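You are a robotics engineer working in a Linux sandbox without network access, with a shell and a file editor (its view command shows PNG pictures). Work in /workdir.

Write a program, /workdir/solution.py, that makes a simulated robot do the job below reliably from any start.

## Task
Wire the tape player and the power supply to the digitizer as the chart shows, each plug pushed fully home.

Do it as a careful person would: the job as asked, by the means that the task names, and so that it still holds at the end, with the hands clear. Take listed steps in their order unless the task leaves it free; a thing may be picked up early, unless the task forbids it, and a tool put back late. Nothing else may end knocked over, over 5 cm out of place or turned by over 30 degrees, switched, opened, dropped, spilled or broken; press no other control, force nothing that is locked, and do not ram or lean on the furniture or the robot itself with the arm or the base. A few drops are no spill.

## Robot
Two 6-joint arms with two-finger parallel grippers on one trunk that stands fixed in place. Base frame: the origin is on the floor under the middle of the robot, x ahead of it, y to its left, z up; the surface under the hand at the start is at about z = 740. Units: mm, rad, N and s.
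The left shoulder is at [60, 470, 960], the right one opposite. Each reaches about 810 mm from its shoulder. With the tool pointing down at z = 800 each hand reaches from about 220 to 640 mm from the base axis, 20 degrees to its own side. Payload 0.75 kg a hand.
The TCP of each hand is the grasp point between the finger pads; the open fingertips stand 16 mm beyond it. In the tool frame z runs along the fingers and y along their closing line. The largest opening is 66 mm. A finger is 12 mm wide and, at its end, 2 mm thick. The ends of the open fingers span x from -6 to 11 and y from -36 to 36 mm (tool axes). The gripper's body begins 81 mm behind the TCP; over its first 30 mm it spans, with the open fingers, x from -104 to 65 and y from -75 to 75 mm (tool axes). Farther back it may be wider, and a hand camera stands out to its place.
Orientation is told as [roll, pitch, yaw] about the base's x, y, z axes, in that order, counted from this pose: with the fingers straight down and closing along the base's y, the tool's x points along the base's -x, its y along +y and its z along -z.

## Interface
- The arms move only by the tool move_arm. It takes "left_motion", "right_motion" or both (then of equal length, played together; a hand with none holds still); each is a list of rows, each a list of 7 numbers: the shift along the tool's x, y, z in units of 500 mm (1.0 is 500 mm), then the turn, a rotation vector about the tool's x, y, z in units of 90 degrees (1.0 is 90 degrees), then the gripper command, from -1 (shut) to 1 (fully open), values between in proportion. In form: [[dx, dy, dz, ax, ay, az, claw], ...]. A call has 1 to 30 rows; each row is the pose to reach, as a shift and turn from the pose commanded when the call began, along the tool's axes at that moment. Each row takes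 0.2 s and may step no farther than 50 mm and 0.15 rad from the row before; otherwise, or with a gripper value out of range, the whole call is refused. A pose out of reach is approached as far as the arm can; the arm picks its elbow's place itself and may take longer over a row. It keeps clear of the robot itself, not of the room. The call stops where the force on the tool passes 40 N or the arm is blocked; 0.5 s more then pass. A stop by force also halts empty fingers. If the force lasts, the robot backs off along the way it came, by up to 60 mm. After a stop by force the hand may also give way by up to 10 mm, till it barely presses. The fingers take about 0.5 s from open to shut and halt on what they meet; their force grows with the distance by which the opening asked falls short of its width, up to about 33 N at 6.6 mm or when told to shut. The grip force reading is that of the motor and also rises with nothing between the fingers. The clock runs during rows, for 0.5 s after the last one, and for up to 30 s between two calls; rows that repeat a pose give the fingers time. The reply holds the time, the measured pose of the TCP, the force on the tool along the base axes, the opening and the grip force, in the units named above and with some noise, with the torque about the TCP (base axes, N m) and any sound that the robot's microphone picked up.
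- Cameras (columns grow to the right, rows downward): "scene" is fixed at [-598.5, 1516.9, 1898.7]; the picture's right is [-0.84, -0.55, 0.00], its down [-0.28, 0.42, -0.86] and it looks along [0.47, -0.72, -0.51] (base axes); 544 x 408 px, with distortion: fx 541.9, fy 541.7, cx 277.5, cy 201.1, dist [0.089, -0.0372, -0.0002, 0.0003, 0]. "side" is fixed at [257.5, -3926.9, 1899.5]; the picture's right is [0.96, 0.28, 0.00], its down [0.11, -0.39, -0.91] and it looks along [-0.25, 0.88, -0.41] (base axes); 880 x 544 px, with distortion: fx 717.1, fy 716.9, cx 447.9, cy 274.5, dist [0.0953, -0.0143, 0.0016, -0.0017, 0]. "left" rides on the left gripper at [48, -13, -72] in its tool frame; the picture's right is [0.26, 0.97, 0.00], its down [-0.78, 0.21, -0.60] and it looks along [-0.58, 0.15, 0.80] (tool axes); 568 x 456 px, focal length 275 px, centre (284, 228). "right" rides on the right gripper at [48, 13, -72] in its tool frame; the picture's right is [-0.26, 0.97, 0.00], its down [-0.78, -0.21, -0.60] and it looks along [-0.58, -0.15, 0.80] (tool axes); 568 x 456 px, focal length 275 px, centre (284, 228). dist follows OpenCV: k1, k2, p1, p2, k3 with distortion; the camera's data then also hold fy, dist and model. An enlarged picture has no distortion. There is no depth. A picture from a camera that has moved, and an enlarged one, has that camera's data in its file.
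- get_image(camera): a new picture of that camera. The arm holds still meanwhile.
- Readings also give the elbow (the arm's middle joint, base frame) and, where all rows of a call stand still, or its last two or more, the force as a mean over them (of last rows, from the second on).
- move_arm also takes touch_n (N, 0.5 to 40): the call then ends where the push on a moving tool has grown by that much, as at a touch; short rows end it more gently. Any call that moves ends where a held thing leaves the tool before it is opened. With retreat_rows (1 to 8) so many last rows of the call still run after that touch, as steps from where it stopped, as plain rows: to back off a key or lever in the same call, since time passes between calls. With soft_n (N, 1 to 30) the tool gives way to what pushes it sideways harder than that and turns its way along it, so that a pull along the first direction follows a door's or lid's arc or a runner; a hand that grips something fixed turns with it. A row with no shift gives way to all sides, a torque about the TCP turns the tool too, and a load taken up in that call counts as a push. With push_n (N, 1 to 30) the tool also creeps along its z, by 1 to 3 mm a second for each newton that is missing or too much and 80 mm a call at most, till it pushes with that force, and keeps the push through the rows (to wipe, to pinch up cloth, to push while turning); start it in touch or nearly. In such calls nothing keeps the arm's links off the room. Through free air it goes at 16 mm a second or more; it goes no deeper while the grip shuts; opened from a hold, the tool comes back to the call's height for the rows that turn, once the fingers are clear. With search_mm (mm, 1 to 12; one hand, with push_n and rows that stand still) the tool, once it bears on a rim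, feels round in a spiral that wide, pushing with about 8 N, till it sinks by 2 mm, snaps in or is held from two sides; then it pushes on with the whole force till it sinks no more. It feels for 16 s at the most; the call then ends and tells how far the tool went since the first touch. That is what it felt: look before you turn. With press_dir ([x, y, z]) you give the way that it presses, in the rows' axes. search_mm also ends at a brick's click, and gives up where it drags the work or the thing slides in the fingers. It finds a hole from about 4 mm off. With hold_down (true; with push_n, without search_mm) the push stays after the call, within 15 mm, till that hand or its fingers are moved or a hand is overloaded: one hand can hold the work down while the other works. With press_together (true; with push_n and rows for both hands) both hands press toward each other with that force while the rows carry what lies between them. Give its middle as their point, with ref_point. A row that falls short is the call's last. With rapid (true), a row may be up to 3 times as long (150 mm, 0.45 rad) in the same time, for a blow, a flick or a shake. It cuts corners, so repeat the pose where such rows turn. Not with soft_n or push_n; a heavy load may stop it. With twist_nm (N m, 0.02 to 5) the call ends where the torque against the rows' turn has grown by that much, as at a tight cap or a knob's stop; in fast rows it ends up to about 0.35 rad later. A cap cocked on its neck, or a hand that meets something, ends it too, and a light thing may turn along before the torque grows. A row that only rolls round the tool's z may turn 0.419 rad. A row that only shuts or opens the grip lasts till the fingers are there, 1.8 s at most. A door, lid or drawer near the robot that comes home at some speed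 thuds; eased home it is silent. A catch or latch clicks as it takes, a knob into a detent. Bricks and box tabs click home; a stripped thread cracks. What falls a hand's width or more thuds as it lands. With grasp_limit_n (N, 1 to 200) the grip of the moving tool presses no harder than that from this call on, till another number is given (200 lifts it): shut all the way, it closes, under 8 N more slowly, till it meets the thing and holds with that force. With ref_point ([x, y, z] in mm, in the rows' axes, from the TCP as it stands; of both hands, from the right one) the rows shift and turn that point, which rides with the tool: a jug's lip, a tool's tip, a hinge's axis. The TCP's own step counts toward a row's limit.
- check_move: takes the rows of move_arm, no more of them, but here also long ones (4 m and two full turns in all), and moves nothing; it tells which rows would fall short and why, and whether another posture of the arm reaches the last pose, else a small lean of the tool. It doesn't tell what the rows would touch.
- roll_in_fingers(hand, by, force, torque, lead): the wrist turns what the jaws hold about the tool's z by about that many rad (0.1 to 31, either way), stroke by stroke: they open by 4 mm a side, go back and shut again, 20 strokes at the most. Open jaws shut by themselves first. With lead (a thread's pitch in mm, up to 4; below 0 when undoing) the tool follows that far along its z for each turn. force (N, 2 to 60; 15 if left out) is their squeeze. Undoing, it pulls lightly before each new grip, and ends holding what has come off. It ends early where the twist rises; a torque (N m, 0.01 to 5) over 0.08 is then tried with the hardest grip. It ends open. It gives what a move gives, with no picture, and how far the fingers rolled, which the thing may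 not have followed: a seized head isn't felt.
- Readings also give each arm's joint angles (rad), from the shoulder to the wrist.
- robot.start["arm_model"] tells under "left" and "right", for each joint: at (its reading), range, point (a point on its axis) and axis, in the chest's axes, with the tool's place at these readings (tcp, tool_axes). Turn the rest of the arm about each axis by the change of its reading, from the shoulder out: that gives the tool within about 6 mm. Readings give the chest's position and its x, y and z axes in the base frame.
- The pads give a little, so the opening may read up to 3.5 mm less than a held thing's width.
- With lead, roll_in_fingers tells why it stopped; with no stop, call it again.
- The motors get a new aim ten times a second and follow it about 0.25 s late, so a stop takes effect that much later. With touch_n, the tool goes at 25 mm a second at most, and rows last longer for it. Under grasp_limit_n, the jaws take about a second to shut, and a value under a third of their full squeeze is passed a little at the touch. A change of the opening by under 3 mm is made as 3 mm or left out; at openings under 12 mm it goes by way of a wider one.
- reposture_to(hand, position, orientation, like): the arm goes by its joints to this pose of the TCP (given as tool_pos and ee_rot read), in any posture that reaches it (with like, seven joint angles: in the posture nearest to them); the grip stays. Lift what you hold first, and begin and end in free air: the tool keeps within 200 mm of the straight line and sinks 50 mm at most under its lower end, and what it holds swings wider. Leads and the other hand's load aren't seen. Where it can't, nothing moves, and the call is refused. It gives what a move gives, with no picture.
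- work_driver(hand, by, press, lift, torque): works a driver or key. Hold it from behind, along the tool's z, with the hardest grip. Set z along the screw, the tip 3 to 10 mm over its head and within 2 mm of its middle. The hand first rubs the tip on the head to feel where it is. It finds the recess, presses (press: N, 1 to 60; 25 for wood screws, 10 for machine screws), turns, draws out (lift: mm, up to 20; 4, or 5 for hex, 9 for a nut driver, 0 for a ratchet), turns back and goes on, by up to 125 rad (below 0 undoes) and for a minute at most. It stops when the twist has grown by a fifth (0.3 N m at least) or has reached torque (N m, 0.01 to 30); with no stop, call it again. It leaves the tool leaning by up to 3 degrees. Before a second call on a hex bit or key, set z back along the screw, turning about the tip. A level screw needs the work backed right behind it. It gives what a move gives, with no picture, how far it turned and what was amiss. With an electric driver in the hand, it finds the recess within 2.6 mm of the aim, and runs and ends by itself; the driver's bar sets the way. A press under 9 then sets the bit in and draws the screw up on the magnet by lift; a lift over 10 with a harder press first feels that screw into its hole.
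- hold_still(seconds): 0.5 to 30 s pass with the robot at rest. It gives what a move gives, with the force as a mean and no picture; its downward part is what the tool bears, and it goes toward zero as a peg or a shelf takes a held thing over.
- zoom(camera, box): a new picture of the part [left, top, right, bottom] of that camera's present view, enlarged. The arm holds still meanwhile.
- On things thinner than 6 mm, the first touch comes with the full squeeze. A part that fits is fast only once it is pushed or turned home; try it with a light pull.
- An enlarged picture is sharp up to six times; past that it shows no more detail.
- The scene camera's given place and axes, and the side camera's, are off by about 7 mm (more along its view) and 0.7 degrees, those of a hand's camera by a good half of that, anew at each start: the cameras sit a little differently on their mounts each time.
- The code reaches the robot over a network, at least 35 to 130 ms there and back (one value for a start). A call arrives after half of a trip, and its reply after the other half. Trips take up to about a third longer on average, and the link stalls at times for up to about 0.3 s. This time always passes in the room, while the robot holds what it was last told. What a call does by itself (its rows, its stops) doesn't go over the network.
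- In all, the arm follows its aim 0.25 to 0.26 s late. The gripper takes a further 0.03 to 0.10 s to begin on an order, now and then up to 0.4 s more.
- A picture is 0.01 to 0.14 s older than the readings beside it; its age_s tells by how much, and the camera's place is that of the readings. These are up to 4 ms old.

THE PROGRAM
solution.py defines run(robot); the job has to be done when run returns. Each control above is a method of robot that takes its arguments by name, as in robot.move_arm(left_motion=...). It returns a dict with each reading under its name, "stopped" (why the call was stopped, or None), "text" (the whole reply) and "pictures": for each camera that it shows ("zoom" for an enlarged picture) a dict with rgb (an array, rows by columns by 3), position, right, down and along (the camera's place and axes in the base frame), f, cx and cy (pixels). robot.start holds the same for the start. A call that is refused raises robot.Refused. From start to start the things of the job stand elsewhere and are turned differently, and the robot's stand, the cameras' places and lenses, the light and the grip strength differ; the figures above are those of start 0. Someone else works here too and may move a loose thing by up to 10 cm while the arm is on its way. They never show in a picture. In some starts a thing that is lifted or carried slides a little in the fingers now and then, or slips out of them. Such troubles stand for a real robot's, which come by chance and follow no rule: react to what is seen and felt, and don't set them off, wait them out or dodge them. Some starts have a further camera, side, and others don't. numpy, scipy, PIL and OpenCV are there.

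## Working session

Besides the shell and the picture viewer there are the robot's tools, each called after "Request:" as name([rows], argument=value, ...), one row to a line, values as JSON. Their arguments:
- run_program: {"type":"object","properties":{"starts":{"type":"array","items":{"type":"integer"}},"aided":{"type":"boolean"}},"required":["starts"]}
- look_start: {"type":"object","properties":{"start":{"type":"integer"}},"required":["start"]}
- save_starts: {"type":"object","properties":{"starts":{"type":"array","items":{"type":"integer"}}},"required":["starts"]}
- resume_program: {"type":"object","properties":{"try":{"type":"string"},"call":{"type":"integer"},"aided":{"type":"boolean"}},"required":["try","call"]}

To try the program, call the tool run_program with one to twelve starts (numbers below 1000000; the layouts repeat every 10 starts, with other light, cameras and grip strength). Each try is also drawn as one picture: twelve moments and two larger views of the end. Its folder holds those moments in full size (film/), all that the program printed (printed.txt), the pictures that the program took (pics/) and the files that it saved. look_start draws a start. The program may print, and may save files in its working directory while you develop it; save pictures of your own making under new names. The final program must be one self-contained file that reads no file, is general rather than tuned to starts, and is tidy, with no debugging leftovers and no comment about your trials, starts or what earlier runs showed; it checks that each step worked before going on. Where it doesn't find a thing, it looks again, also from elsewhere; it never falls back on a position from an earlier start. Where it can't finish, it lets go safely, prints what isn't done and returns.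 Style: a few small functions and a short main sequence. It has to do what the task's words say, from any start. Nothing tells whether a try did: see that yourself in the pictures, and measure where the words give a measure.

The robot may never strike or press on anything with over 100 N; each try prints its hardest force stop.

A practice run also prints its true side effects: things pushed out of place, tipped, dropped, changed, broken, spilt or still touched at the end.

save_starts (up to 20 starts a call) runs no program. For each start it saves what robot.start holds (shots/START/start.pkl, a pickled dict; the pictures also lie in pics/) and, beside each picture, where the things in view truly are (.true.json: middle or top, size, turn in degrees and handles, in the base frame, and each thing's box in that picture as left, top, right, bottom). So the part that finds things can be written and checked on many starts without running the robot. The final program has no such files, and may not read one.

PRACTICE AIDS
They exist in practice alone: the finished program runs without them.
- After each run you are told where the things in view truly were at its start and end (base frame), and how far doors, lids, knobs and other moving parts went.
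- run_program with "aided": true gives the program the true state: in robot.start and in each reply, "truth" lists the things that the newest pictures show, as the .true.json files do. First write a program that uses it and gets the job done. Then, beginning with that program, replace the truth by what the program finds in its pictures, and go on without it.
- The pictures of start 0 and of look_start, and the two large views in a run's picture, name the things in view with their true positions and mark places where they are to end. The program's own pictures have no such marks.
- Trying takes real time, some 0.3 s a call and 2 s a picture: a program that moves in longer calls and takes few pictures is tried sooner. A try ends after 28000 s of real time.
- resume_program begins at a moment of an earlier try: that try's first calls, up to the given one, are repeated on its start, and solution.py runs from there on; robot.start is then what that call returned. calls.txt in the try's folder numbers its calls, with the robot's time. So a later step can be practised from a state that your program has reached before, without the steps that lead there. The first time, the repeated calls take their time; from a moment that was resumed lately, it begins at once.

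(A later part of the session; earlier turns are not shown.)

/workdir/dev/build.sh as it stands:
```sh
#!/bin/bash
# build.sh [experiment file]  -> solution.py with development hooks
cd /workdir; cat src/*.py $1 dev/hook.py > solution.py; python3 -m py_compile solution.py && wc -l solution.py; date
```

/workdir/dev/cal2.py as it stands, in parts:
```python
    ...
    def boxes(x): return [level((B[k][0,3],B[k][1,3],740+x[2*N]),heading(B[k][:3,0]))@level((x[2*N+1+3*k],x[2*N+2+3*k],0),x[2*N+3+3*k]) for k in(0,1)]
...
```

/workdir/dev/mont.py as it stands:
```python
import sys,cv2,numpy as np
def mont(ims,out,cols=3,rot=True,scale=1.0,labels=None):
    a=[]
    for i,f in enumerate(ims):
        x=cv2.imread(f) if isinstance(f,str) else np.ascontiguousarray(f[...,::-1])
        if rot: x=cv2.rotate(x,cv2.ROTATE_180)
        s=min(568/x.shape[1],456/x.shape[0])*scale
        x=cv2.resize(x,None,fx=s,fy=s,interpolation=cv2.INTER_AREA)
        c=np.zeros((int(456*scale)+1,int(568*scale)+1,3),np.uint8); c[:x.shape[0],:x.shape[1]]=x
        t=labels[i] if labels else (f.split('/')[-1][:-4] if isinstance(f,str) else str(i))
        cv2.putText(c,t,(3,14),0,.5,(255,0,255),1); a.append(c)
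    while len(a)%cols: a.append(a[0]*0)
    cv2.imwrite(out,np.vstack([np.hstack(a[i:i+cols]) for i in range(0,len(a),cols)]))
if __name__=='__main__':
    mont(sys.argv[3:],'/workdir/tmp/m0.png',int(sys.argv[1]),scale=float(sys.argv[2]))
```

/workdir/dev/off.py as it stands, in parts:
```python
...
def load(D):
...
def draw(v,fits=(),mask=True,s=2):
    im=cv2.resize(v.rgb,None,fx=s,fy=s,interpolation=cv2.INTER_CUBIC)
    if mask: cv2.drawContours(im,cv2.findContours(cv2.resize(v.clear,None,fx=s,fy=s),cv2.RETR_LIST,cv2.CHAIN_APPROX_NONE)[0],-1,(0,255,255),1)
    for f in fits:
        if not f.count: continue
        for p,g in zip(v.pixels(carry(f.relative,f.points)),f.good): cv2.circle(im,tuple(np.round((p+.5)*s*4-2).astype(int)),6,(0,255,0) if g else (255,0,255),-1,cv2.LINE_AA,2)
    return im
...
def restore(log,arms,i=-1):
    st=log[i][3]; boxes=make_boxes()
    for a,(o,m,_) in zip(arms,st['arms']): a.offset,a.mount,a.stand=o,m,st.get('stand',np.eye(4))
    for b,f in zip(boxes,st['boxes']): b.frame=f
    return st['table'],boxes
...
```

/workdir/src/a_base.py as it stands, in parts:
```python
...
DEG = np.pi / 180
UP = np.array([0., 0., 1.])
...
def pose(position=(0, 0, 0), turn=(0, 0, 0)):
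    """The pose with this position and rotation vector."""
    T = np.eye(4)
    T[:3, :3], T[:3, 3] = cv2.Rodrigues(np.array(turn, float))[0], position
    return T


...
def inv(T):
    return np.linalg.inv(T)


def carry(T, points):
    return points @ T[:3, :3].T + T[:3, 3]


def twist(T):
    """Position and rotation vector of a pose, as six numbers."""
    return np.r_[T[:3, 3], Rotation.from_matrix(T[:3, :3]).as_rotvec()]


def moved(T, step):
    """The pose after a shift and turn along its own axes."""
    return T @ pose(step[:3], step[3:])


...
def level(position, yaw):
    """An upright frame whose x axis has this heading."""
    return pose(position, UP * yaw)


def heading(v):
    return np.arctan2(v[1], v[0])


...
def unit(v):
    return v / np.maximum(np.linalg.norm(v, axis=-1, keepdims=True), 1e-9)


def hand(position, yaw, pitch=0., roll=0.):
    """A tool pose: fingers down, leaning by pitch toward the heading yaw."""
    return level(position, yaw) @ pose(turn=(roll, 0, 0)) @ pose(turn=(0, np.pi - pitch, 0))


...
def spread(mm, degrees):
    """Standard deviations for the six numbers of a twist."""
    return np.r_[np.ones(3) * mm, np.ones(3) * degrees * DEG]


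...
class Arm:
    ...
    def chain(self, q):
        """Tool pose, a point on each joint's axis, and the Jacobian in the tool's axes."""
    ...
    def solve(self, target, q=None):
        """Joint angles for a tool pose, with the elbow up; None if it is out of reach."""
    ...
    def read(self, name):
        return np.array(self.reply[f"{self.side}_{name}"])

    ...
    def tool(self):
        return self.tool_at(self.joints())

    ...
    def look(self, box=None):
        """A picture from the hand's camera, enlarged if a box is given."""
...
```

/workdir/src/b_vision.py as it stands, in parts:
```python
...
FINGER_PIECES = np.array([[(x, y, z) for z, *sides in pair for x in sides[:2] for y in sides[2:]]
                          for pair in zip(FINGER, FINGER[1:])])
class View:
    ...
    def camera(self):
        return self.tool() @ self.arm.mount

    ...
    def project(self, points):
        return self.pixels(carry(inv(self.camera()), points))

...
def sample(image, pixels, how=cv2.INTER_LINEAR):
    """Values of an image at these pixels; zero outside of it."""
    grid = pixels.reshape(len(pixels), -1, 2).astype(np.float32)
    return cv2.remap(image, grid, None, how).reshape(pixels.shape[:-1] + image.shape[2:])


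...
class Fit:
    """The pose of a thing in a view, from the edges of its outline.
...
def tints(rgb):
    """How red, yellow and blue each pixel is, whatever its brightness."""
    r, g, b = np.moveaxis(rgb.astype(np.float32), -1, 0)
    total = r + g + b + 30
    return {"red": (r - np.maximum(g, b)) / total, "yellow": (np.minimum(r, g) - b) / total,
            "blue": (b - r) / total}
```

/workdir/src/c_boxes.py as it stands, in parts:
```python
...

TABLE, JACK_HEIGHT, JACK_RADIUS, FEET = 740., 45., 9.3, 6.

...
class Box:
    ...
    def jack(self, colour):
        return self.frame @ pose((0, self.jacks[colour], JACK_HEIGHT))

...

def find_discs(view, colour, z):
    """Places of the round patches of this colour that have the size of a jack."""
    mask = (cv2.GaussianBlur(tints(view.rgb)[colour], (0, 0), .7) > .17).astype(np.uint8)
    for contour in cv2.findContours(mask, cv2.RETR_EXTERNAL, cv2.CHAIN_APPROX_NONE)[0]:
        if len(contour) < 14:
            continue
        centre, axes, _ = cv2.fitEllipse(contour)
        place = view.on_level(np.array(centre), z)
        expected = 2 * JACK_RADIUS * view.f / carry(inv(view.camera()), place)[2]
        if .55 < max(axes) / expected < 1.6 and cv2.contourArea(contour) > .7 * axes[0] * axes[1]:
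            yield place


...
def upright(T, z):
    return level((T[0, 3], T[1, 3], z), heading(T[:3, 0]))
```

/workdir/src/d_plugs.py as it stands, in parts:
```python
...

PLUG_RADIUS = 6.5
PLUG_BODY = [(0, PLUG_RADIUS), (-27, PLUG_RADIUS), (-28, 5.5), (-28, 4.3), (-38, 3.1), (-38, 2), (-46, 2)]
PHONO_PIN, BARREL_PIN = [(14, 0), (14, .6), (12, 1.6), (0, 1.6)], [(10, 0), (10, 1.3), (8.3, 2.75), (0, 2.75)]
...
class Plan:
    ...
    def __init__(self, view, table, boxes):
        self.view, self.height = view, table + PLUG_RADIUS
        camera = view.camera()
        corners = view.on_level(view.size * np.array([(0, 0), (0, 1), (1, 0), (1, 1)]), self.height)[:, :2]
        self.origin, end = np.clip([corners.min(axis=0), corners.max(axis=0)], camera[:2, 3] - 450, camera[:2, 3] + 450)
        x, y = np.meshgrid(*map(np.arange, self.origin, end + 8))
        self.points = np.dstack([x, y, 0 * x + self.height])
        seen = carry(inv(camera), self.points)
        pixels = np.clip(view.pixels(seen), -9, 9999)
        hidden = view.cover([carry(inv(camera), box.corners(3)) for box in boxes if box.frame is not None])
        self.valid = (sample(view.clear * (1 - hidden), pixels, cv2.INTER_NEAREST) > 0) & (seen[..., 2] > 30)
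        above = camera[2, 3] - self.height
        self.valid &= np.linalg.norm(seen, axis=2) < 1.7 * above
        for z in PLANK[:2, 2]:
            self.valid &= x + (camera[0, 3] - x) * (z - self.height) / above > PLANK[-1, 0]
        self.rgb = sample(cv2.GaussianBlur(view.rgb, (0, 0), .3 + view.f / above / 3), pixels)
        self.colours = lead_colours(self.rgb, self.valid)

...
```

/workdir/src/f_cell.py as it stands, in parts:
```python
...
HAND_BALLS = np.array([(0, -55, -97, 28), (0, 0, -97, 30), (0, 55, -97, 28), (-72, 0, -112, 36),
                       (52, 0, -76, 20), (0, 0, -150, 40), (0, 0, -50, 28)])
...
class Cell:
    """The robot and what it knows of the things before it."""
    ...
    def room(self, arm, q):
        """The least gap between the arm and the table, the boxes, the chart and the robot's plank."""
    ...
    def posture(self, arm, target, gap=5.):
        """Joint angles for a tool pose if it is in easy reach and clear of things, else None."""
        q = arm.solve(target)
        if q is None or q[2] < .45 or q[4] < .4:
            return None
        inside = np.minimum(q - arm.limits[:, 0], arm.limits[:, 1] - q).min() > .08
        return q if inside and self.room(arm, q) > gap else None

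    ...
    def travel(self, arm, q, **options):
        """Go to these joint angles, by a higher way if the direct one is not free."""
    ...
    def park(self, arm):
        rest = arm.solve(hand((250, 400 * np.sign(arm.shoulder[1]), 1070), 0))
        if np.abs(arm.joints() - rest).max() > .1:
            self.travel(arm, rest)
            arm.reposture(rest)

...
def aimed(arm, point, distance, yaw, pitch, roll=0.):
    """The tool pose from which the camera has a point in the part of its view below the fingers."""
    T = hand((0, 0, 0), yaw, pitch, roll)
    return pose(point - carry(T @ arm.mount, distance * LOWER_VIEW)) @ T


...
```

View /workdir/tmp/m0.png

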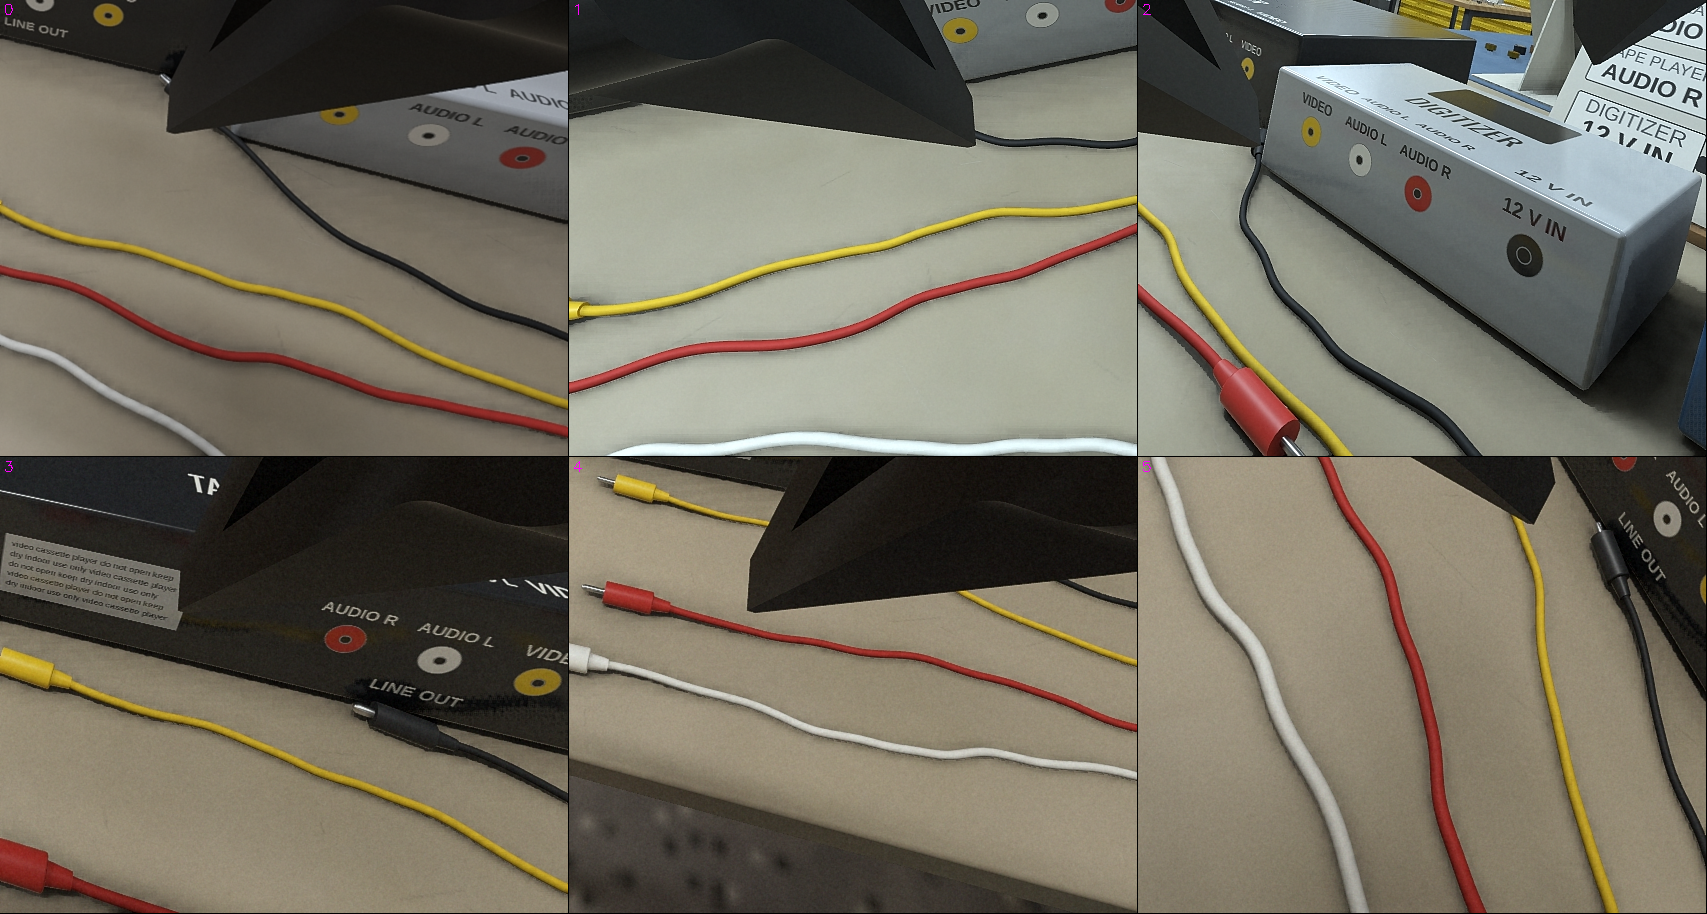

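```bash
cd /workdir && cat > dev/reach.py <<'EOF'
exec(open('/workdir/dev/off.py').read())
L=pickle.load(open('/workdir/tmp/layouts.pkl','rb'))
def grip_pose(F, pitch, roll=0):
    z = 16 * np.cos(pitch) + 8.3 * np.sin(pitch) + 1 - PLUG_RADIUS
    x = -17 + 3.2 / np.cos(pitch) - z * np.tan(pitch)
    return F @ pose(turn=(roll,0,0)) @ hand((x, 0, z), 0, pitch)
log=pickle.load(open('/workdir/runs/008_start0/log.pkl','rb')); cell=Cell(types.SimpleNamespace(start=log[0][2]))
for s,T in L.items():
    for b in cell.boxes:
        t=[t for t in T if t['name']==b.name][0]; b.frame=level((*t['centre'][:2],740),(t['yaw']+90)*DEG)@pose((-b.depth/2,0,0))
    out=[]
    for b in cell.boxes:
        for c in b.jacks:
            o=[]
            for arm in cell.arms:
                for p in (22,32,42,50):
                    for r in (0,15,-15,30,-30,45,-45,55,-55):
                        G=grip_pose(b.jack(c),p*DEG,r*DEG)
                        if np.linalg.norm(G[:3,3]-200*G[:3,2]-arm.shoulder)>610: continue
                        q=cell.posture(arm,G,3)
                        if q is not None: o.append(f'{arm.side[0]}{p}/{r}({q[2]:.1f})'); break
            out.append(f'{b.name[0]}{c[0]}:'+','.join([x for x in o if x[0]=='l'][:2]+[x for x in o if x[0]=='r'][:2]))
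    print(s,' '.join(out))
print([np.linalg.norm(a-b) for a,b in zip(arm.points,list(arm.points[1:])+[arm.home_tool[:3,3]])])
EOF
python3 dev/reach.py
```

```text
0 tr:l22/0(1.8),l32/0(1.9) tw:l22/0(1.6),l32/0(1.7) ty:l22/0(1.5),l32/0(1.6) dy:l22/0(0.8),l32/0(1.0),r22/0(0.8),r32/0(1.0) dw:l22/-15(0.9),l32/-15(1.0),r22/0(1.1),r32/0(1.3) dr:l22/-30(0.9),l32/-30(1.0),r22/0(1.3),r32/0(1.5) db:r22/0(1.6),r32/0(1.7) pb:r22/0(1.8),r32/0(1.9)
1 tr:l22/0(1.7),l32/0(1.9) tw:l22/0(1.6),l32/0(1.7) ty:l22/0(1.4),l32/0(1.5),r22/30(0.8),r32/30(0.9) dy:l22/-15(0.9),l32/0(0.7),r22/0(1.0),r32/0(1.1) dw:l22/-30(0.9),l32/-15(0.7),r22/0(1.3),r32/0(1.4) dr:l50/-45(1.0),r22/0(1.5),r32/0(1.6) db:r22/0(1.7),r32/0(1.8) pb:r22/0(2.0),r32/0(2.1)
2 tr:l42/0(0.9),l50/-30(1.0) tw:l42/0(0.9),l50/30(1.1) ty:l42/0(0.9),l50/30(1.0),r22/30(0.7),r32/45(1.0) dy:l32/0(0.8),l42/0(1.0),r22/0(1.1),r32/0(1.1) dw:l32/-15(0.8),l42/0(0.9),r22/0(1.4),r32/0(1.4) dr:l32/-30(0.8),l42/-15(0.9),r22/0(1.6),r32/0(1.6) db:r22/0(1.9),r32/0(1.9) pb:r22/0(2.4),r32/0(2.4)
3 tr:l42/0(0.9),l50/-30(0.9) tw:l42/0(0.9),l50/30(1.0) ty:l42/0(0.9),l50/30(1.0) dy:l22/0(0.6),l32/0(1.0),r22/0(0.6),r32/15(1.1) dw:l22/-15(0.6),l32/0(0.9),r22/0(1.1),r32/0(1.1) dr:l32/0(0.7),l42/0(1.0),r22/0(1.4),r32/0(1.4) db:l32/-30(0.8),l42/-15(0.9),r22/0(1.7),r32/0(1.7) pb:l42/-15(0.8),l50/-55(1.1),r22/0(2.1),r32/0(2.0)
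4 tr:l42/0(0.8),l50/-15(0.9) tw:l42/0(0.9),l50/-30(0.9),r22/45(0.8) ty:l42/0(0.9),l50/30(1.0),r22/30(0.9),r32/30(0.8) dy:l32/0(0.7),l42/0(1.0),r22/0(1.2),r32/0(1.2) dw:l32/-15(0.8),l42/0(0.9),r22/0(1.5),r32/0(1.5) dr:l32/-30(0.7),l42/-15(0.9),r22/0(1.7),r32/0(1.7) db:r22/0(2.0),r32/0(2.0) pb:r22/0(2.4),r32/-15(2.2)
5 tr:l22/0(0.7),l32/0(1.0) tw:l22/0(0.8),l32/0(1.1) ty:l22/0(0.8),l32/0(1.1),r22/55(0.9) dy:l42/0(0.9),l50/30(1.0),r22/0(0.7),r32/15(1.1) dw:l42/0(0.9),l50/15(1.0),r22/0(1.1),r32/0(1.1) dr:l42/0(0.8),l50/15(0.9),r22/0(1.4),r32/0(1.4) db:r22/0(1.7),r32/0(1.7) pb:r22/0(2.2),r32/0(2.1)
6 tr:l22/0(1.8),l32/0(1.9) tw:l22/0(1.6),l32/0(1.7) ty:l22/0(1.5),l32/0(1.6) dy:l22/-15(0.8),l32/-15(1.0),r22/0(0.8),r32/0(1.0) dw:l22/-30(0.9),l32/-30(1.0),r22/0(1.0),r32/0(1.2) dr:r22/0(1.2),r32/0(1.4) db:r22/0(1.4),r32/0(1.6) pb:r22/0(1.8),r32/0(1.9)
7 tr:l22/0(1.7),l32/15(1.7) tw:l22/0(1.6),l32/0(1.7) ty:l22/0(1.4),l32/0(1.6) dy:l22/-15(1.0),l32/0(0.8),r22/15(0.9),r32/0(0.8) dw:l22/-30(1.0),l32/-15(0.8),r22/0(0.9),r32/0(1.1) dr:l32/-30(0.8),l42/-30(0.8),r22/0(1.2),r32/0(1.3) db:r22/0(1.4),r32/0(1.6) pb:r22/0(1.9),r32/-15(1.9)
8 tr: tw:r22/45(1.0),r32/45(0.9) ty:r22/30(1.1),r32/30(1.0) dy:r22/0(1.4),r32/0(1.4) dw:r22/0(1.6),r32/0(1.6) dr:r22/0(1.8),r32/0(1.8) db:r22/0(2.1),r32/0(2.1) pb:r22/0(2.6),r32/0(2.6)
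9 tr:l22/0(1.8),l32/15(1.8) tw:l22/0(1.7),l32/0(1.8) ty:l22/0(1.5),l32/0(1.7) dy:l22/-15(1.0),l32/0(0.8),r22/15(0.9),r32/0(0.7) dw:l22/-15(0.6),l32/-15(0.9),r22/0(0.9),r32/0(1.1) dr:l32/-30(0.8),l42/-30(0.9),r22/0(1.2),r32/0(1.3) db:r22/0(1.4),r32/0(1.6) pb:r22/0(2.0),r32/-15(2.0)
[np.float64(48.10000000000002), np.float64(305.89203977874286), np.float64(199.92651149860038), np.float64(100.03729304614357), np.float64(104.70558724347049), np.float64(95.0034209910359)]
```

```bash
cd /workdir && cat > tmp/r2.py <<'EOF'
exec(open('/workdir/dev/reach.py').read().split('for s,T')[0])
T=L[8]
for b in cell.boxes:
    t=[t for t in T if t['name']==b.name][0]; b.frame=level((*t['centre'][:2],740),(t['yaw']+90)*DEG)@pose((-b.depth/2,0,0))
b=cell.player;c='red'
for arm in cell.arms:
  for p in (12,22,32,42,50,60,70):
    o=[]
    for r in (-45,-20,0,20,40,45,50,55,60,65,70):
        G=grip_pose(b.jack(c),p*DEG,r*DEG); q=arm.solve(G)
        if q is not None: o.append(f'{r}:q2={q[2]:.2f} q4={q[4]:.2f} q1={q[1]:.2f} room={cell.room(arm,q):.0f}')
    print(arm.side,p,o)
for q2 in (0.03,.2,.45,.7,1): 
    P=arm.chain(np.array([0,.5,q2,0,1,0]))[1]; print(q2,np.linalg.norm(P[4]-P[1]))
EOF
python3 tmp/r2.py
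```

```text
left 12 []
left 22 []
left 32 []
left 42 []
left 50 []
left 60 ['0:q2=0.42 q4=0.36 q1=1.37 room=28', '20:q2=0.55 q4=0.20 q1=1.32 room=27', '40:q2=0.57 q4=0.26 q1=1.34 room=26', '45:q2=0.56 q4=0.30 q1=1.36 room=19', '50:q2=0.54 q4=0.34 q1=1.38 room=12', '55:q2=0.52 q4=0.38 q1=1.40 room=5', '60:q2=0.49 q4=0.41 q1=1.43 room=-2', '65:q2=0.46 q4=0.45 q1=1.46 room=-8', '70:q2=0.40 q4=0.48 q1=1.50 room=-15']
left 70 ['-20:q2=0.53 q4=0.35 q1=1.38 room=11', '0:q2=0.64 q4=0.20 q1=1.32 room=10', '20:q2=0.70 q4=-0.11 q1=1.30 room=11', '40:q2=0.71 q4=0.22 q1=1.32 room=13', '45:q2=0.70 q4=0.25 q1=1.33 room=7', '50:q2=0.70 q4=0.29 q1=1.34 room=1', '55:q2=0.68 q4=0.33 q1=1.36 room=-5', '60:q2=0.67 q4=0.36 q1=1.37 room=-10', '65:q2=0.66 q4=0.40 q1=1.39 room=-16', '70:q2=0.64 q4=0.43 q1=1.41 room=-21']
right 12 ['40:q2=0.37 q4=0.77 q1=1.32 room=-1', '45:q2=0.64 q4=0.54 q1=1.20 room=-1', '50:q2=0.79 q4=0.37 q1=1.15 room=-1', '55:q2=0.89 q4=0.24 q1=1.13 room=-3', '60:q2=0.96 q4=0.18 q1=1.12 room=-13', '65:q2=1.01 q4=0.22 q1=1.13 room=-23', '70:q2=1.05 q4=-0.32 q1=1.14 room=-34']
right 22 ['45:q2=0.52 q4=0.68 q1=1.27 room=9', '50:q2=0.69 q4=0.54 q1=1.21 room=9', '55:q2=0.80 q4=0.45 q1=1.18 room=1', '60:q2=0.88 q4=0.41 q1=1.17 room=-9', '65:q2=0.94 q4=0.42 q1=1.17 room=-20', '70:q2=0.97 q4=0.47 q1=1.19 room=-32']
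right 32 ['50:q2=0.42 q4=0.79 q1=1.36 room=16', '55:q2=0.60 q4=0.69 q1=1.30 room=7', '60:q2=0.70 q4=0.65 q1=1.27 room=-2', '65:q2=0.76 q4=0.64 q1=1.27 room=-11', '70:q2=0.80 q4=0.65 q1=1.27 room=-16']
right 42 ['70:q2=0.39 q4=0.86 q1=1.48 room=-6']
right 50 []
right 60 []
right 70 []
0.03 603.7768660884778
0.2 605.8544466916622
0.45 600.9669584585071
0.7 586.7025131877685
1 557.5312216389163
```

```bash
cd /workdir && cat > dev/x5.py <<'EOF'
def run(robot):
    cell = Cell(robot); L, R = cell.arms
    for arm in cell.arms: cell.park(arm)
    cell.travel(L, L.solve(aimed(L, np.array([350, -150, 1100.]), 330, -90 * DEG, 72 * DEG)))
    R.opening = 13
    for yaw in (0, 45, 90, -90):
        cell.travel(R, R.solve(hand((350, -150, 1000), yaw * DEG)))
        L.reply = R.reply
        L.look((100, 0, 468, 295))
EOF
dev/build.sh dev/x5.py
```

```text
841 solution.py
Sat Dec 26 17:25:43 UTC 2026
```

Request:
run_program(starts=[0])

```text
start 0: the program ran to its end; ended at 33 s after 14 calls; force stops 0; side effects: none; picture: runs/012_start0/film.png
truly, at the start (base frame, mm): yellow lead middle [413.0, 141.0, 743.0]; yellow plug middle [440.0, 354.0, 746.0], turned -7.0 degrees; yellow plug middle [384.0, -71.0, 746.0], turned 172.0 degrees; white lead middle [366.0, 146.0, 743.0]; white plug middle [393.0, 388.0, 746.0], turned -7.0 degrees; white plug middle [328.0, -94.0, 747.0], turned 173.0 degrees; red lead middle [339.0, 120.0, 743.0]; red plug middle [309.0, 402.0, 746.0], turned 11.0 degrees; red plug middle [369.0, -163.0, 746.0], turned 12.0 degrees; black lead middle [435.0, -137.0, 743.0]; black plug middle [423.0, 55.0, 746.0], turned -179.0 degrees; black plug middle [447.0, -328.0, 746.0], turned 174.0 degrees; digitizer middle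 [559.0, -66.0, 777.0], turned -88.0 degrees; power supply middle [576.0, -305.0, 777.0], turned -106.0 degrees
truly, at the end (base frame, mm): yellow lead middle [413.0, 141.0, 743.0]; yellow plug middle [440.0, 354.0, 746.0], turned -7.0 degrees; yellow plug middle [384.0, -71.0, 746.0], turned 172.0 degrees; white lead middle [366.0, 146.0, 743.0]; white plug middle [393.0, 388.0, 746.0], turned -7.0 degrees; white plug middle [328.0, -94.0, 747.0], turned 173.0 degrees; red lead middle [339.0, 120.0, 743.0]; red plug middle [309.0, 402.0, 746.0], turned 11.0 degrees; red plug middle [369.0, -163.0, 746.0], turned 12.0 degrees; black lead middle [435.0, -137.0, 743.0]; black plug middle [423.0, 55.0, 746.0], turned -179.0 degrees; black plug middle [447.0, -328.0, 746.0], turned 174.0 degrees; digitizer middle [559.0, -66.0, 777.0], turned -88.0 degrees; power supply middle [576.0, -305.0, 777.0], turned -106.0 degrees
```

```bash
cd /workdir && cat > tmp/g.py <<'EOF'
exec(open('/workdir/dev/off.py').read())
log,arms,V=load('/workdir/runs/012_start0')
# calibration of this start from run 011
l11=pickle.load(open('/workdir/runs/011_start0/log.pkl','rb')); restore(l11,arms)
ims=[]
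for v in V:
    R=arms[1]; R.reply=log[v.i-1][2]; T=R.tool()
    im=cv2.resize((255*(v.rgb/255.)**.55).astype(np.uint8),None,fx=2,fy=2)
    for *c,r in HAND_BALLS:
        p=carry(T,np.array(c)); d=carry(inv(v.camera()),p)[2]
        cv2.circle(im,tuple((2*v.project(p)).astype(int)),int(2*r*v.f/d),(0,255,0),1)
    ims.append(im)
mont(ims,'tmp/m0.png',2,scale=1.5)
EOF
python3 tmp/g.py
```

```text
(no output)
```

View /workdir/tmp/m0.png

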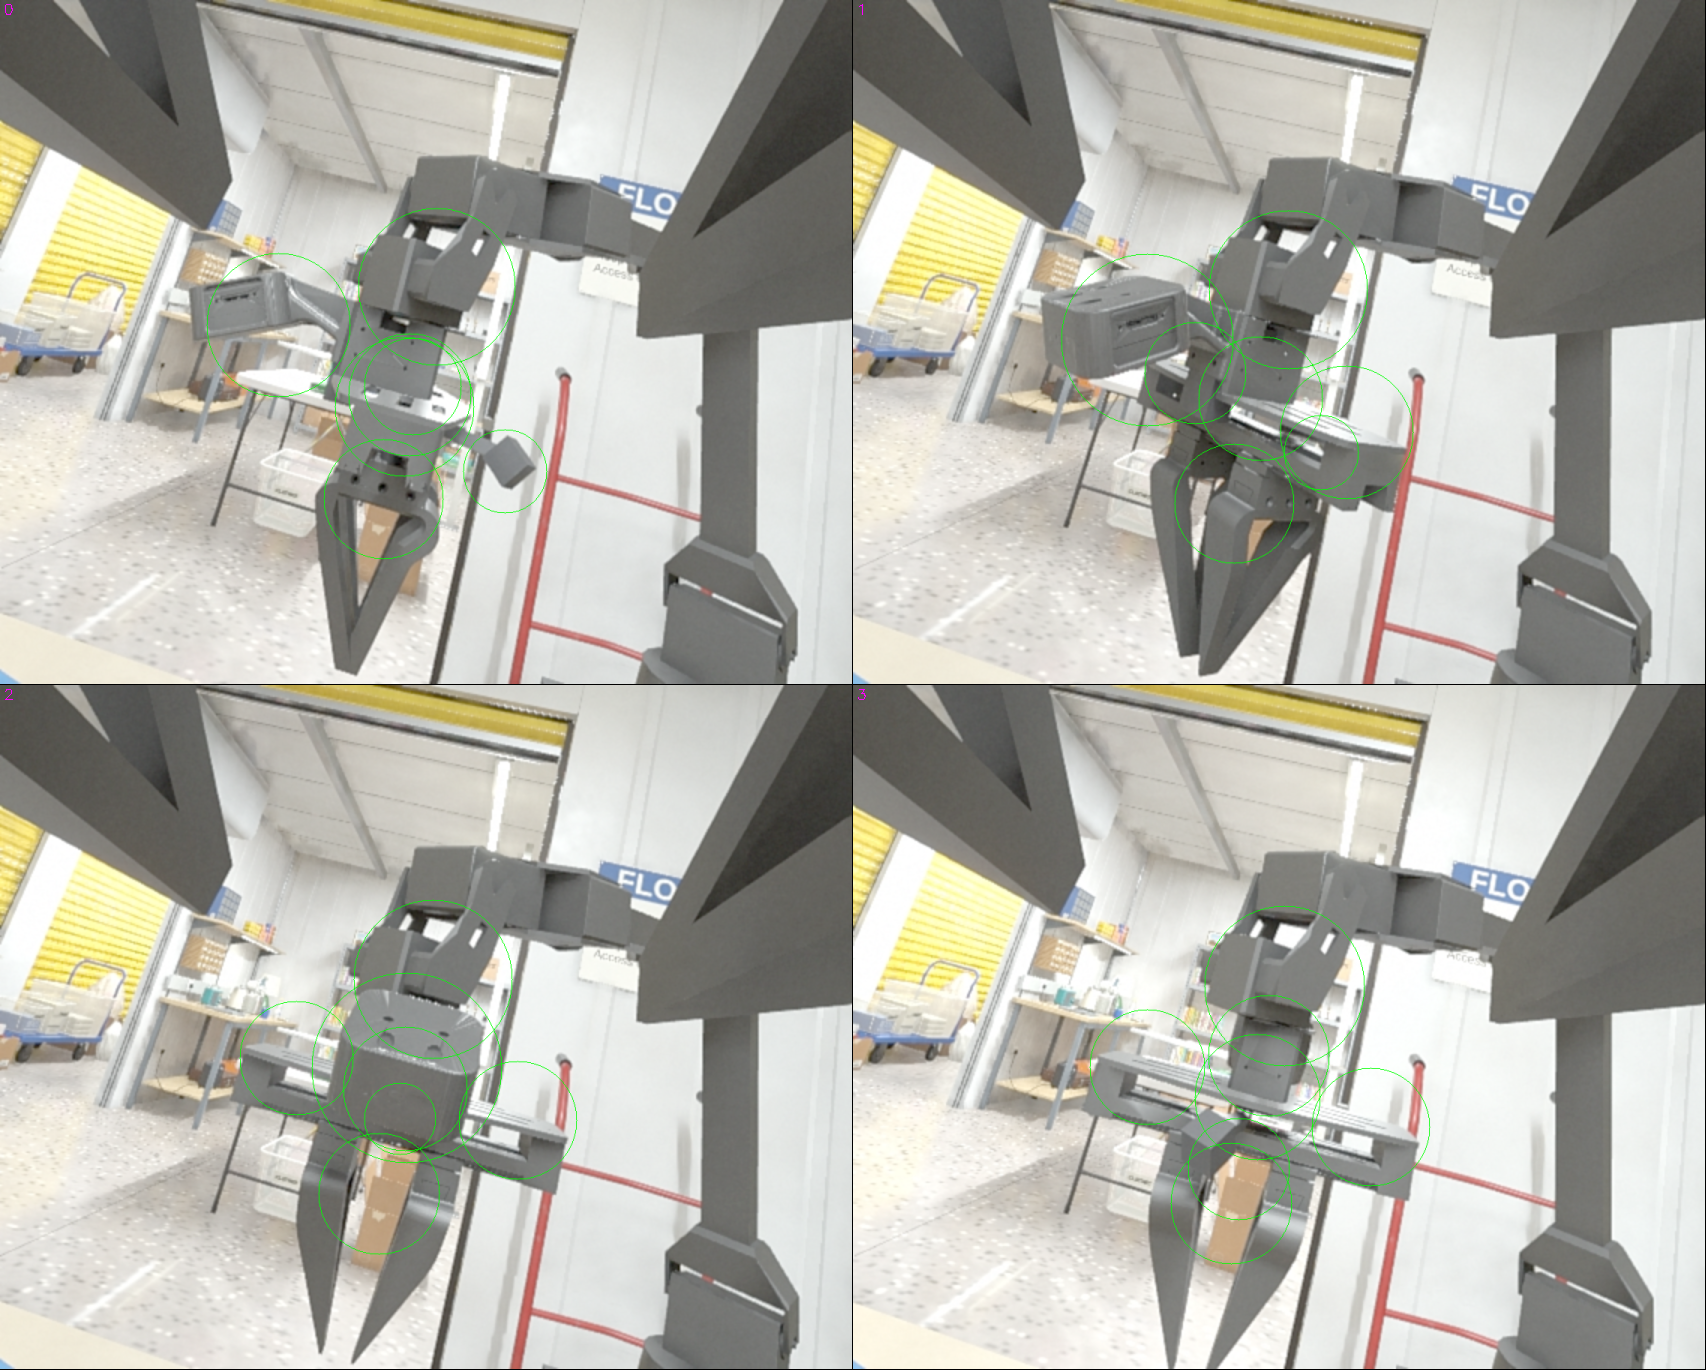

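```bash
cd /workdir && cat > tmp/g.py <<'EOF'
exec(open('/workdir/dev/off.py').read())
log,arms,V=load('/workdir/runs/012_start0')
l11=pickle.load(open('/workdir/runs/011_start0/log.pkl','rb')); restore(l11,arms)
ims=[]
B=[((-16,26),(-75,75),(-93,-70)),((-104,-55),(-24,24),(-133,-102)),((38,65),(0,26),(-90,-66)),((-30,30),(-30,30),(-190,-93))]
for v in V:
    R=arms[1]; R.reply=log[v.i-1][2]; T=R.tool()
    im=cv2.resize((255*(v.rgb/255.)**.55).astype(np.uint8),None,fx=2,fy=2)
    S=[np.array(list(itertools.product(*b)),float) for b in B]+[(p+(0,6.5,0))*(1,s,1) for p in FINGER_PIECES for s in(-1,1)]
    for P in S:
        cv2.polylines(im,[cv2.convexHull((2*v.project(carry(T,P))+.5).astype(np.int32))],True,(0,255,0),1)
    ims.append(im[0:760,300:850])
mont(ims,'tmp/m0.png',4,scale=1.2)
EOF
python3 tmp/g.py; python3 -c "
import cv2;import numpy as np;i=cv2.imread('/workdir/tmp/m0.png');w=i.shape[1]//4;cv2.imwrite('/workdir/tmp/m0.png',np.hstack([i[:,k*w:k*w+400] for k in range(4)]))"
```

```text
(no output)
```

View /workdir/tmp/m0.png

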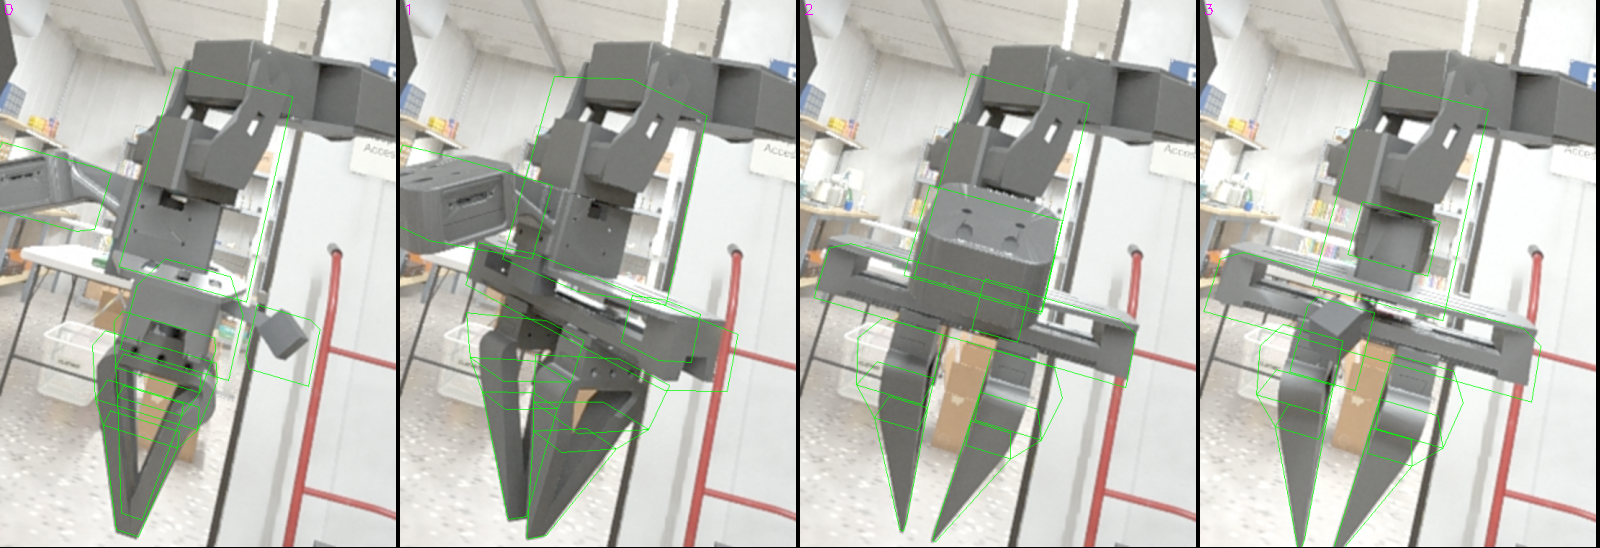

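```bash
cd /workdir && python3 - <<'EOF'
import re
p='src/c_boxes.py'; s=open(p).read()
old=s[s.index('TABLE, JACK_HEIGHT'):s.index('def find_discs')]
new='''TABLE, JACK_HEIGHT, JACK_RADIUS, PLUG_RADIUS, FEET = 740., 45., 9.2, 6.5, 4.6


def segment(a, b, normals, slack, spacing=6.):
    """Rows of point, direction, the normals of the faces on both sides, and slack."""
    a, b = np.array(a, float), np.array(b, float)
    n = max(2, int(np.linalg.norm(b - a) / spacing))
    return [np.r_[a + (b - a) * (i + .5) / n, unit(b - a), normals[0], normals[1], slack] for i in range(n)]


def block(xs, ys, zs, spacing=np.inf):
    """Points that fill a cuboid, or only its corners."""
    spans = (np.linspace(a, b, int((b - a) / spacing) + 2) for a, b in (xs, ys, zs))
    return np.array(list(itertools.product(*spans)))


class Box:
    """A device. Its frame lies on the table under the middle of its front, x pointing into it."""

    def __init__(self, name, size, jacks, panel=None):
        self.name, self.jacks, self.frame, self.filled = name, jacks, None, set()
        self.width, self.depth, self.height = size
        front, top, left = (-1, 0, 0), (0, 0, 1), (0, 1, 0)
        x0, x1, y, z = .9, self.depth - .9, self.width / 2 - .7, self.height - .9
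        rows = segment((x0, -y, z), (x0, y, z), (front, top), .7, 4)
        rows += segment((x1, -y, z), (x1, y, z), (top, top), .7)
        rows += segment((x0, -y, FEET), (x0, y, FEET), (front, front), 1., 6)
        for s in (-1, 1):
            side = np.multiply(left, s)
            rows += segment((x0, s * y, z), (x1, s * y, z), (side, top), .7)
            rows += segment((x0, s * y, FEET), (x0, s * y, z), (side, front), .7, 4)
        if panel:
            normal, corners = panel
            for a, b in zip(corners, np.roll(corners, 1, axis=0)):
                rows += segment(a + .08 * (b - a), b - .08 * (b - a), (normal, normal), .2, 5)
        for y, a in itertools.product(jacks.values(), np.arange(32) * np.pi / 16):
            rim = (-.15, y + JACK_RADIUS * np.cos(a), JACK_HEIGHT + JACK_RADIUS * np.sin(a))
            rows.append(np.r_[rim, 0, -np.sin(a), np.cos(a), front, front, .12])
        self.edges = np.array(rows)
        self.paint = (("red", block((0, 0), np.add((-4, 4), jacks["red"]), (41, 49))) if "red" in jacks
                      else ("blue", block((0, 0), (-42, 42), (15, 30), 20)))

    def outline(self, eye):
        rays = unit(eye - self.edges[:, :3])
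        facing = np.maximum((rays * self.edges[:, 6:9]).sum(axis=1), (rays * self.edges[:, 9:12]).sum(axis=1))
        edges = self.edges[facing > .15]
        return edges[:, :3], edges[:, 3:6], edges[:, 12]

    def jack(self, colour):
        return self.frame @ pose((0, self.jacks[colour], JACK_HEIGHT))

    def fit_jack(self, view, colour, guess, play, reach, clear=None):
        """The fit of the whole box, told as the pose of one jack."""
        origin = np.array([0, self.jacks[colour], JACK_HEIGHT])

        def outline(eye):
            points, tangents, slack = self.outline(eye + origin)
            return points - origin, tangents, slack
        return Fit(view, outline, guess, play, reach, clear)

    def place_by_jack(self, colour, jack):
        self.frame = upright(jack @ pose((0, -self.jacks[colour], -JACK_HEIGHT)), self.frame[2, 3])

    def body(self, margin=0.):
        half = self.width / 2 + margin
        return carry(self.frame, block((-margin, self.depth + margin), (-half, half), (0, self.height + margin)))

    def plug_bodies(self):
        return [carry(self.jack(colour), block((-42, 0), (-7, 7), (-8, 7))) for colour in self.filled]

    def distance(self, points):
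        """How far these points are outside the box and the plugs in it."""
        local, half = carry(inv(self.frame), points), np.array([self.depth, self.width, self.height]) / 2
        beyond = np.abs(local - half * (1, 0, 1)) - half
        gaps = [np.linalg.norm(np.maximum(beyond, 0), axis=-1) + np.minimum(beyond.max(axis=-1), 0)]
        for colour in self.filled:
            y = self.jacks[colour]
            nearest = np.clip(local, (-40, y, JACK_HEIGHT), (0, y, JACK_HEIGHT))
            gaps.append(np.linalg.norm(local - nearest, axis=-1) - PLUG_RADIUS)
        return np.min(gaps, axis=0)

    def likely_frames(self, view, clear):
        """The frames near the present one, up to 12 cm and 40 degrees off, that suit a view best."""
        dx, dy = (cv2.Sobel(view.lab, cv2.CV_32F, *order) / 4 for order in ((1, 0), (0, 1)))
        grow = np.ones((int(view.f / 40) | 1,) * 2)
        steep = [np.linalg.norm(dx * np.cos(a) + dy * np.sin(a), axis=2) for a in np.arange(8) * np.pi / 8]
        edges = [cv2.dilate(np.float32((e > 3) & (e > .95 * np.max(steep, axis=0))), grow) * clear - .4 * clear
                 for e in steep]
        paint = np.float32(tints(view.rgb)[self.paint[0]] > .1) - .4 * clear
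        shifts, found = block((-120, 120), (-120, 120), (0, 0), 6)[::2], []
        for turn in np.arange(-39, 40, 3) * DEG:
            frame = self.frame @ pose(turn=UP * turn)
            points, tangents, _ = (rows[::3] for rows in self.outline(carry(inv(frame), view.camera()[:3, 3])))
            along = view.project(carry(frame, points + tangents)) - view.project(carry(frame, points))
            bins = np.round(heading(along.T) * 8 / np.pi + 4).astype(int) % 8
            pixels = view.project(carry(frame, np.vstack([points, self.paint[1]]))[:, None] + shifts).clip(-9, 9999)
            scores = sum(sample(edges[k], pixels[:len(points)][bins == k]).sum(axis=0) for k in set(bins))
            scores = scores + 15 * sample(paint, pixels[len(points):]).mean(axis=0)
            found.append((scores.max(), pose(shifts[scores.argmax()]) @ frame))
        return [frame for _, frame in sorted(found, key=lambda item: -item[0])[:6]]

    def find_in(self, view, clear):
        """Set the frame by a view, seeking farther if the box has been moved. False if it isn't seen."""
        fit = Fit(view, self.outline, self.frame, spread((4, 4, 1), (.3, .3, 2)), view.f / 50, clear)
        if fit.quality < .7:
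            fits = [Fit(view, self.outline, frame, spread((6, 6, 1), (.3, .3, 3)), view.f / 35, clear)
                    for frame in self.likely_frames(view, clear)]
            fit = max([fit] + fits, key=lambda fit: fit.count * fit.quality)
        if fit.count > 60 and fit.quality > .6:
            self.frame = upright(fit.pose(), self.frame[2, 3])
            return True
        return False


def make_boxes():
    label = np.array([(0, y, z) for y, z in ((50, 25), (151, 25), (151, 65), (50, 65))])
    display = np.array([(x, y, 75) for x, y in ((73.4, -48), (126.5, -48), (126.5, 48), (73.4, 48))])
    return (Box("tape player", (360, 250, 90), {"red": -30, "white": -75, "yellow": -120}, ((-1, 0, 0), label)),
            Box("digitizer", (240, 140, 75), {"yellow": 75, "white": 30, "red": -15, "black": -80}, (UP, display)),
            Box("power supply", (110, 140, 75), {"black": 0}))


'''
s=s.replace(old,new); open(p,'w').write(s)
p='src/d_plugs.py'; s=open(p).read()
s=s.replace('PLUG_RADIUS = 6.5\n','').replace('box.corners(3)','box.body(3)'); open(p,'w').write(s)
EOF
cat > dev/bx1.py <<'EOF'
exec(open('/workdir/dev/off.py').read())
L=pickle.load(open('/workdir/tmp/layouts.pkl','rb')); rng=np.random.default_rng(0); R=[]; ims=[]; labs=[]
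for s in range(10):
    log,arms,V=load(f'/workdir/runs/008_start{s}'); table,boxes=restore(log,arms)
    ts=[t for t in L[s] if t['name']=='power supply'][0]; boxes[2].frame=level((*ts['centre'][:2],table),(ts['yaw']+90)*DEG)@pose((-70,0,0))
    for b in boxes:
        F=b.frame.copy(); c=[]
        for v in V:
            if v.zoom or v.i<10: continue
            f=Fit(v,b.outline,F,spread((5,5,1),(.3,.3,2)),8); c.append((f.count,f.quality,v,f))
        c.sort(key=lambda t:-t[0])
        for n,q,v,f in c[0:6:2]:
            if n<40: continue
            G=upright(f.pose(),table)
            b.frame=G@level((*rng.uniform(-70,70,2),0),rng.uniform(-.5,.5)); t0=time.time(); ok=b.find_in(v,v.clear); dt=time.time()-t0
            e=twist(inv(G)@b.frame); t=sample(tints(v.rgb)[b.paint[0]],v.project(carry(G,b.paint[1]))[None]).mean()
            good=np.abs(e[:2]).max()<2
            R.append((b.name,n,q,ok,good,t,dt))
            if not(ok and good): print(s,b.name,n,round(q,2),ok,e[[0,1,5]],round(float(t),2)); ims.append(draw(v,[f],s=1)); labs.append(f'{s} {b.name} {ok}')
        b.frame=F
for n in set(r[0] for r in R):
    A=np.array([r[1:] for r in R if r[0]==n],float); print(n,len(A),np.percentile(A,[0,50,100],axis=0).T.round(2).tolist())
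if ims: mont(ims[:12],'/workdir/tmp/m0.png',4,scale=.8,labels=labs)
EOF
python3 dev/bx1.py
```

```text
0 power supply 117 0.79 True [ 3.06 -4.78  0.01] 0.07
0 power supply 63 0.95 False [ 16.15 -16.29   0.5 ] -0.01
1 power supply 152 0.9 True [ 3.14 -2.6  -0.01] 0.19
2 power supply 66 0.93 False [62.85 -5.59  0.26] 0.07
3 tape player 304 0.82 True [1.18 2.01 0.  ] 0.25
3 power supply 45 0.96 False [42.26 59.29 -0.23] -0.02
4 power supply 134 0.94 False [  8.71 -33.76  -0.26] 0.05
4 power supply 123 0.81 True [ 4.29 -4.99  0.  ] 0.07
4 power supply 58 0.76 False [-29.63  12.06   0.05] 0.03
6 power supply 128 0.86 True [ 2.96 -3.72  0.02] 0.1
6 power supply 95 0.96 False [64.18 59.6   0.25] 0.06
6 power supply 71 0.84 False [ 50.5  -35.4   -0.36] 0.04
7 power supply 135 0.77 True [-2.41 10.97  0.  ] -0.06
7 power supply 81 0.52 True [ 4.8   1.7  -0.05] 0.01
8 power supply 165 0.94 False [ 24.32 -25.48   0.21] 0.03
8 power supply 85 0.82 False [-5.55  1.05  0.29] -0.03
8 power supply 75 0.83 False [-57.02  11.03  -0.3 ] 0.03
9 power supply 120 0.75 True [ 0.46 -2.29 -0.  ] -0.05
9 power supply 74 0.44 True [ 4.92  8.62 -0.  ] 0.02
power supply 28 [[45.0, 123.0, 165.0], [0.44, 0.87, 0.96], [0.0, 1.0, 1.0], [0.0, 0.0, 1.0], [-0.06, 0.07, 0.21], [0.19, 0.23, 0.25]]
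tape player 30 [[200.0, 315.5, 425.0], [0.8, 0.93, 0.99], [1.0, 1.0, 1.0], [0.0, 1.0, 1.0], [0.18, 0.33, 0.41], [0.33, 0.39, 0.43]]
digitizer 30 [[301.0, 349.0, 386.0], [0.83, 0.92, 0.99], [1.0, 1.0, 1.0], [1.0, 1.0, 1.0], [0.2, 0.34, 0.43], [0.33, 0.37, 0.43]]
```

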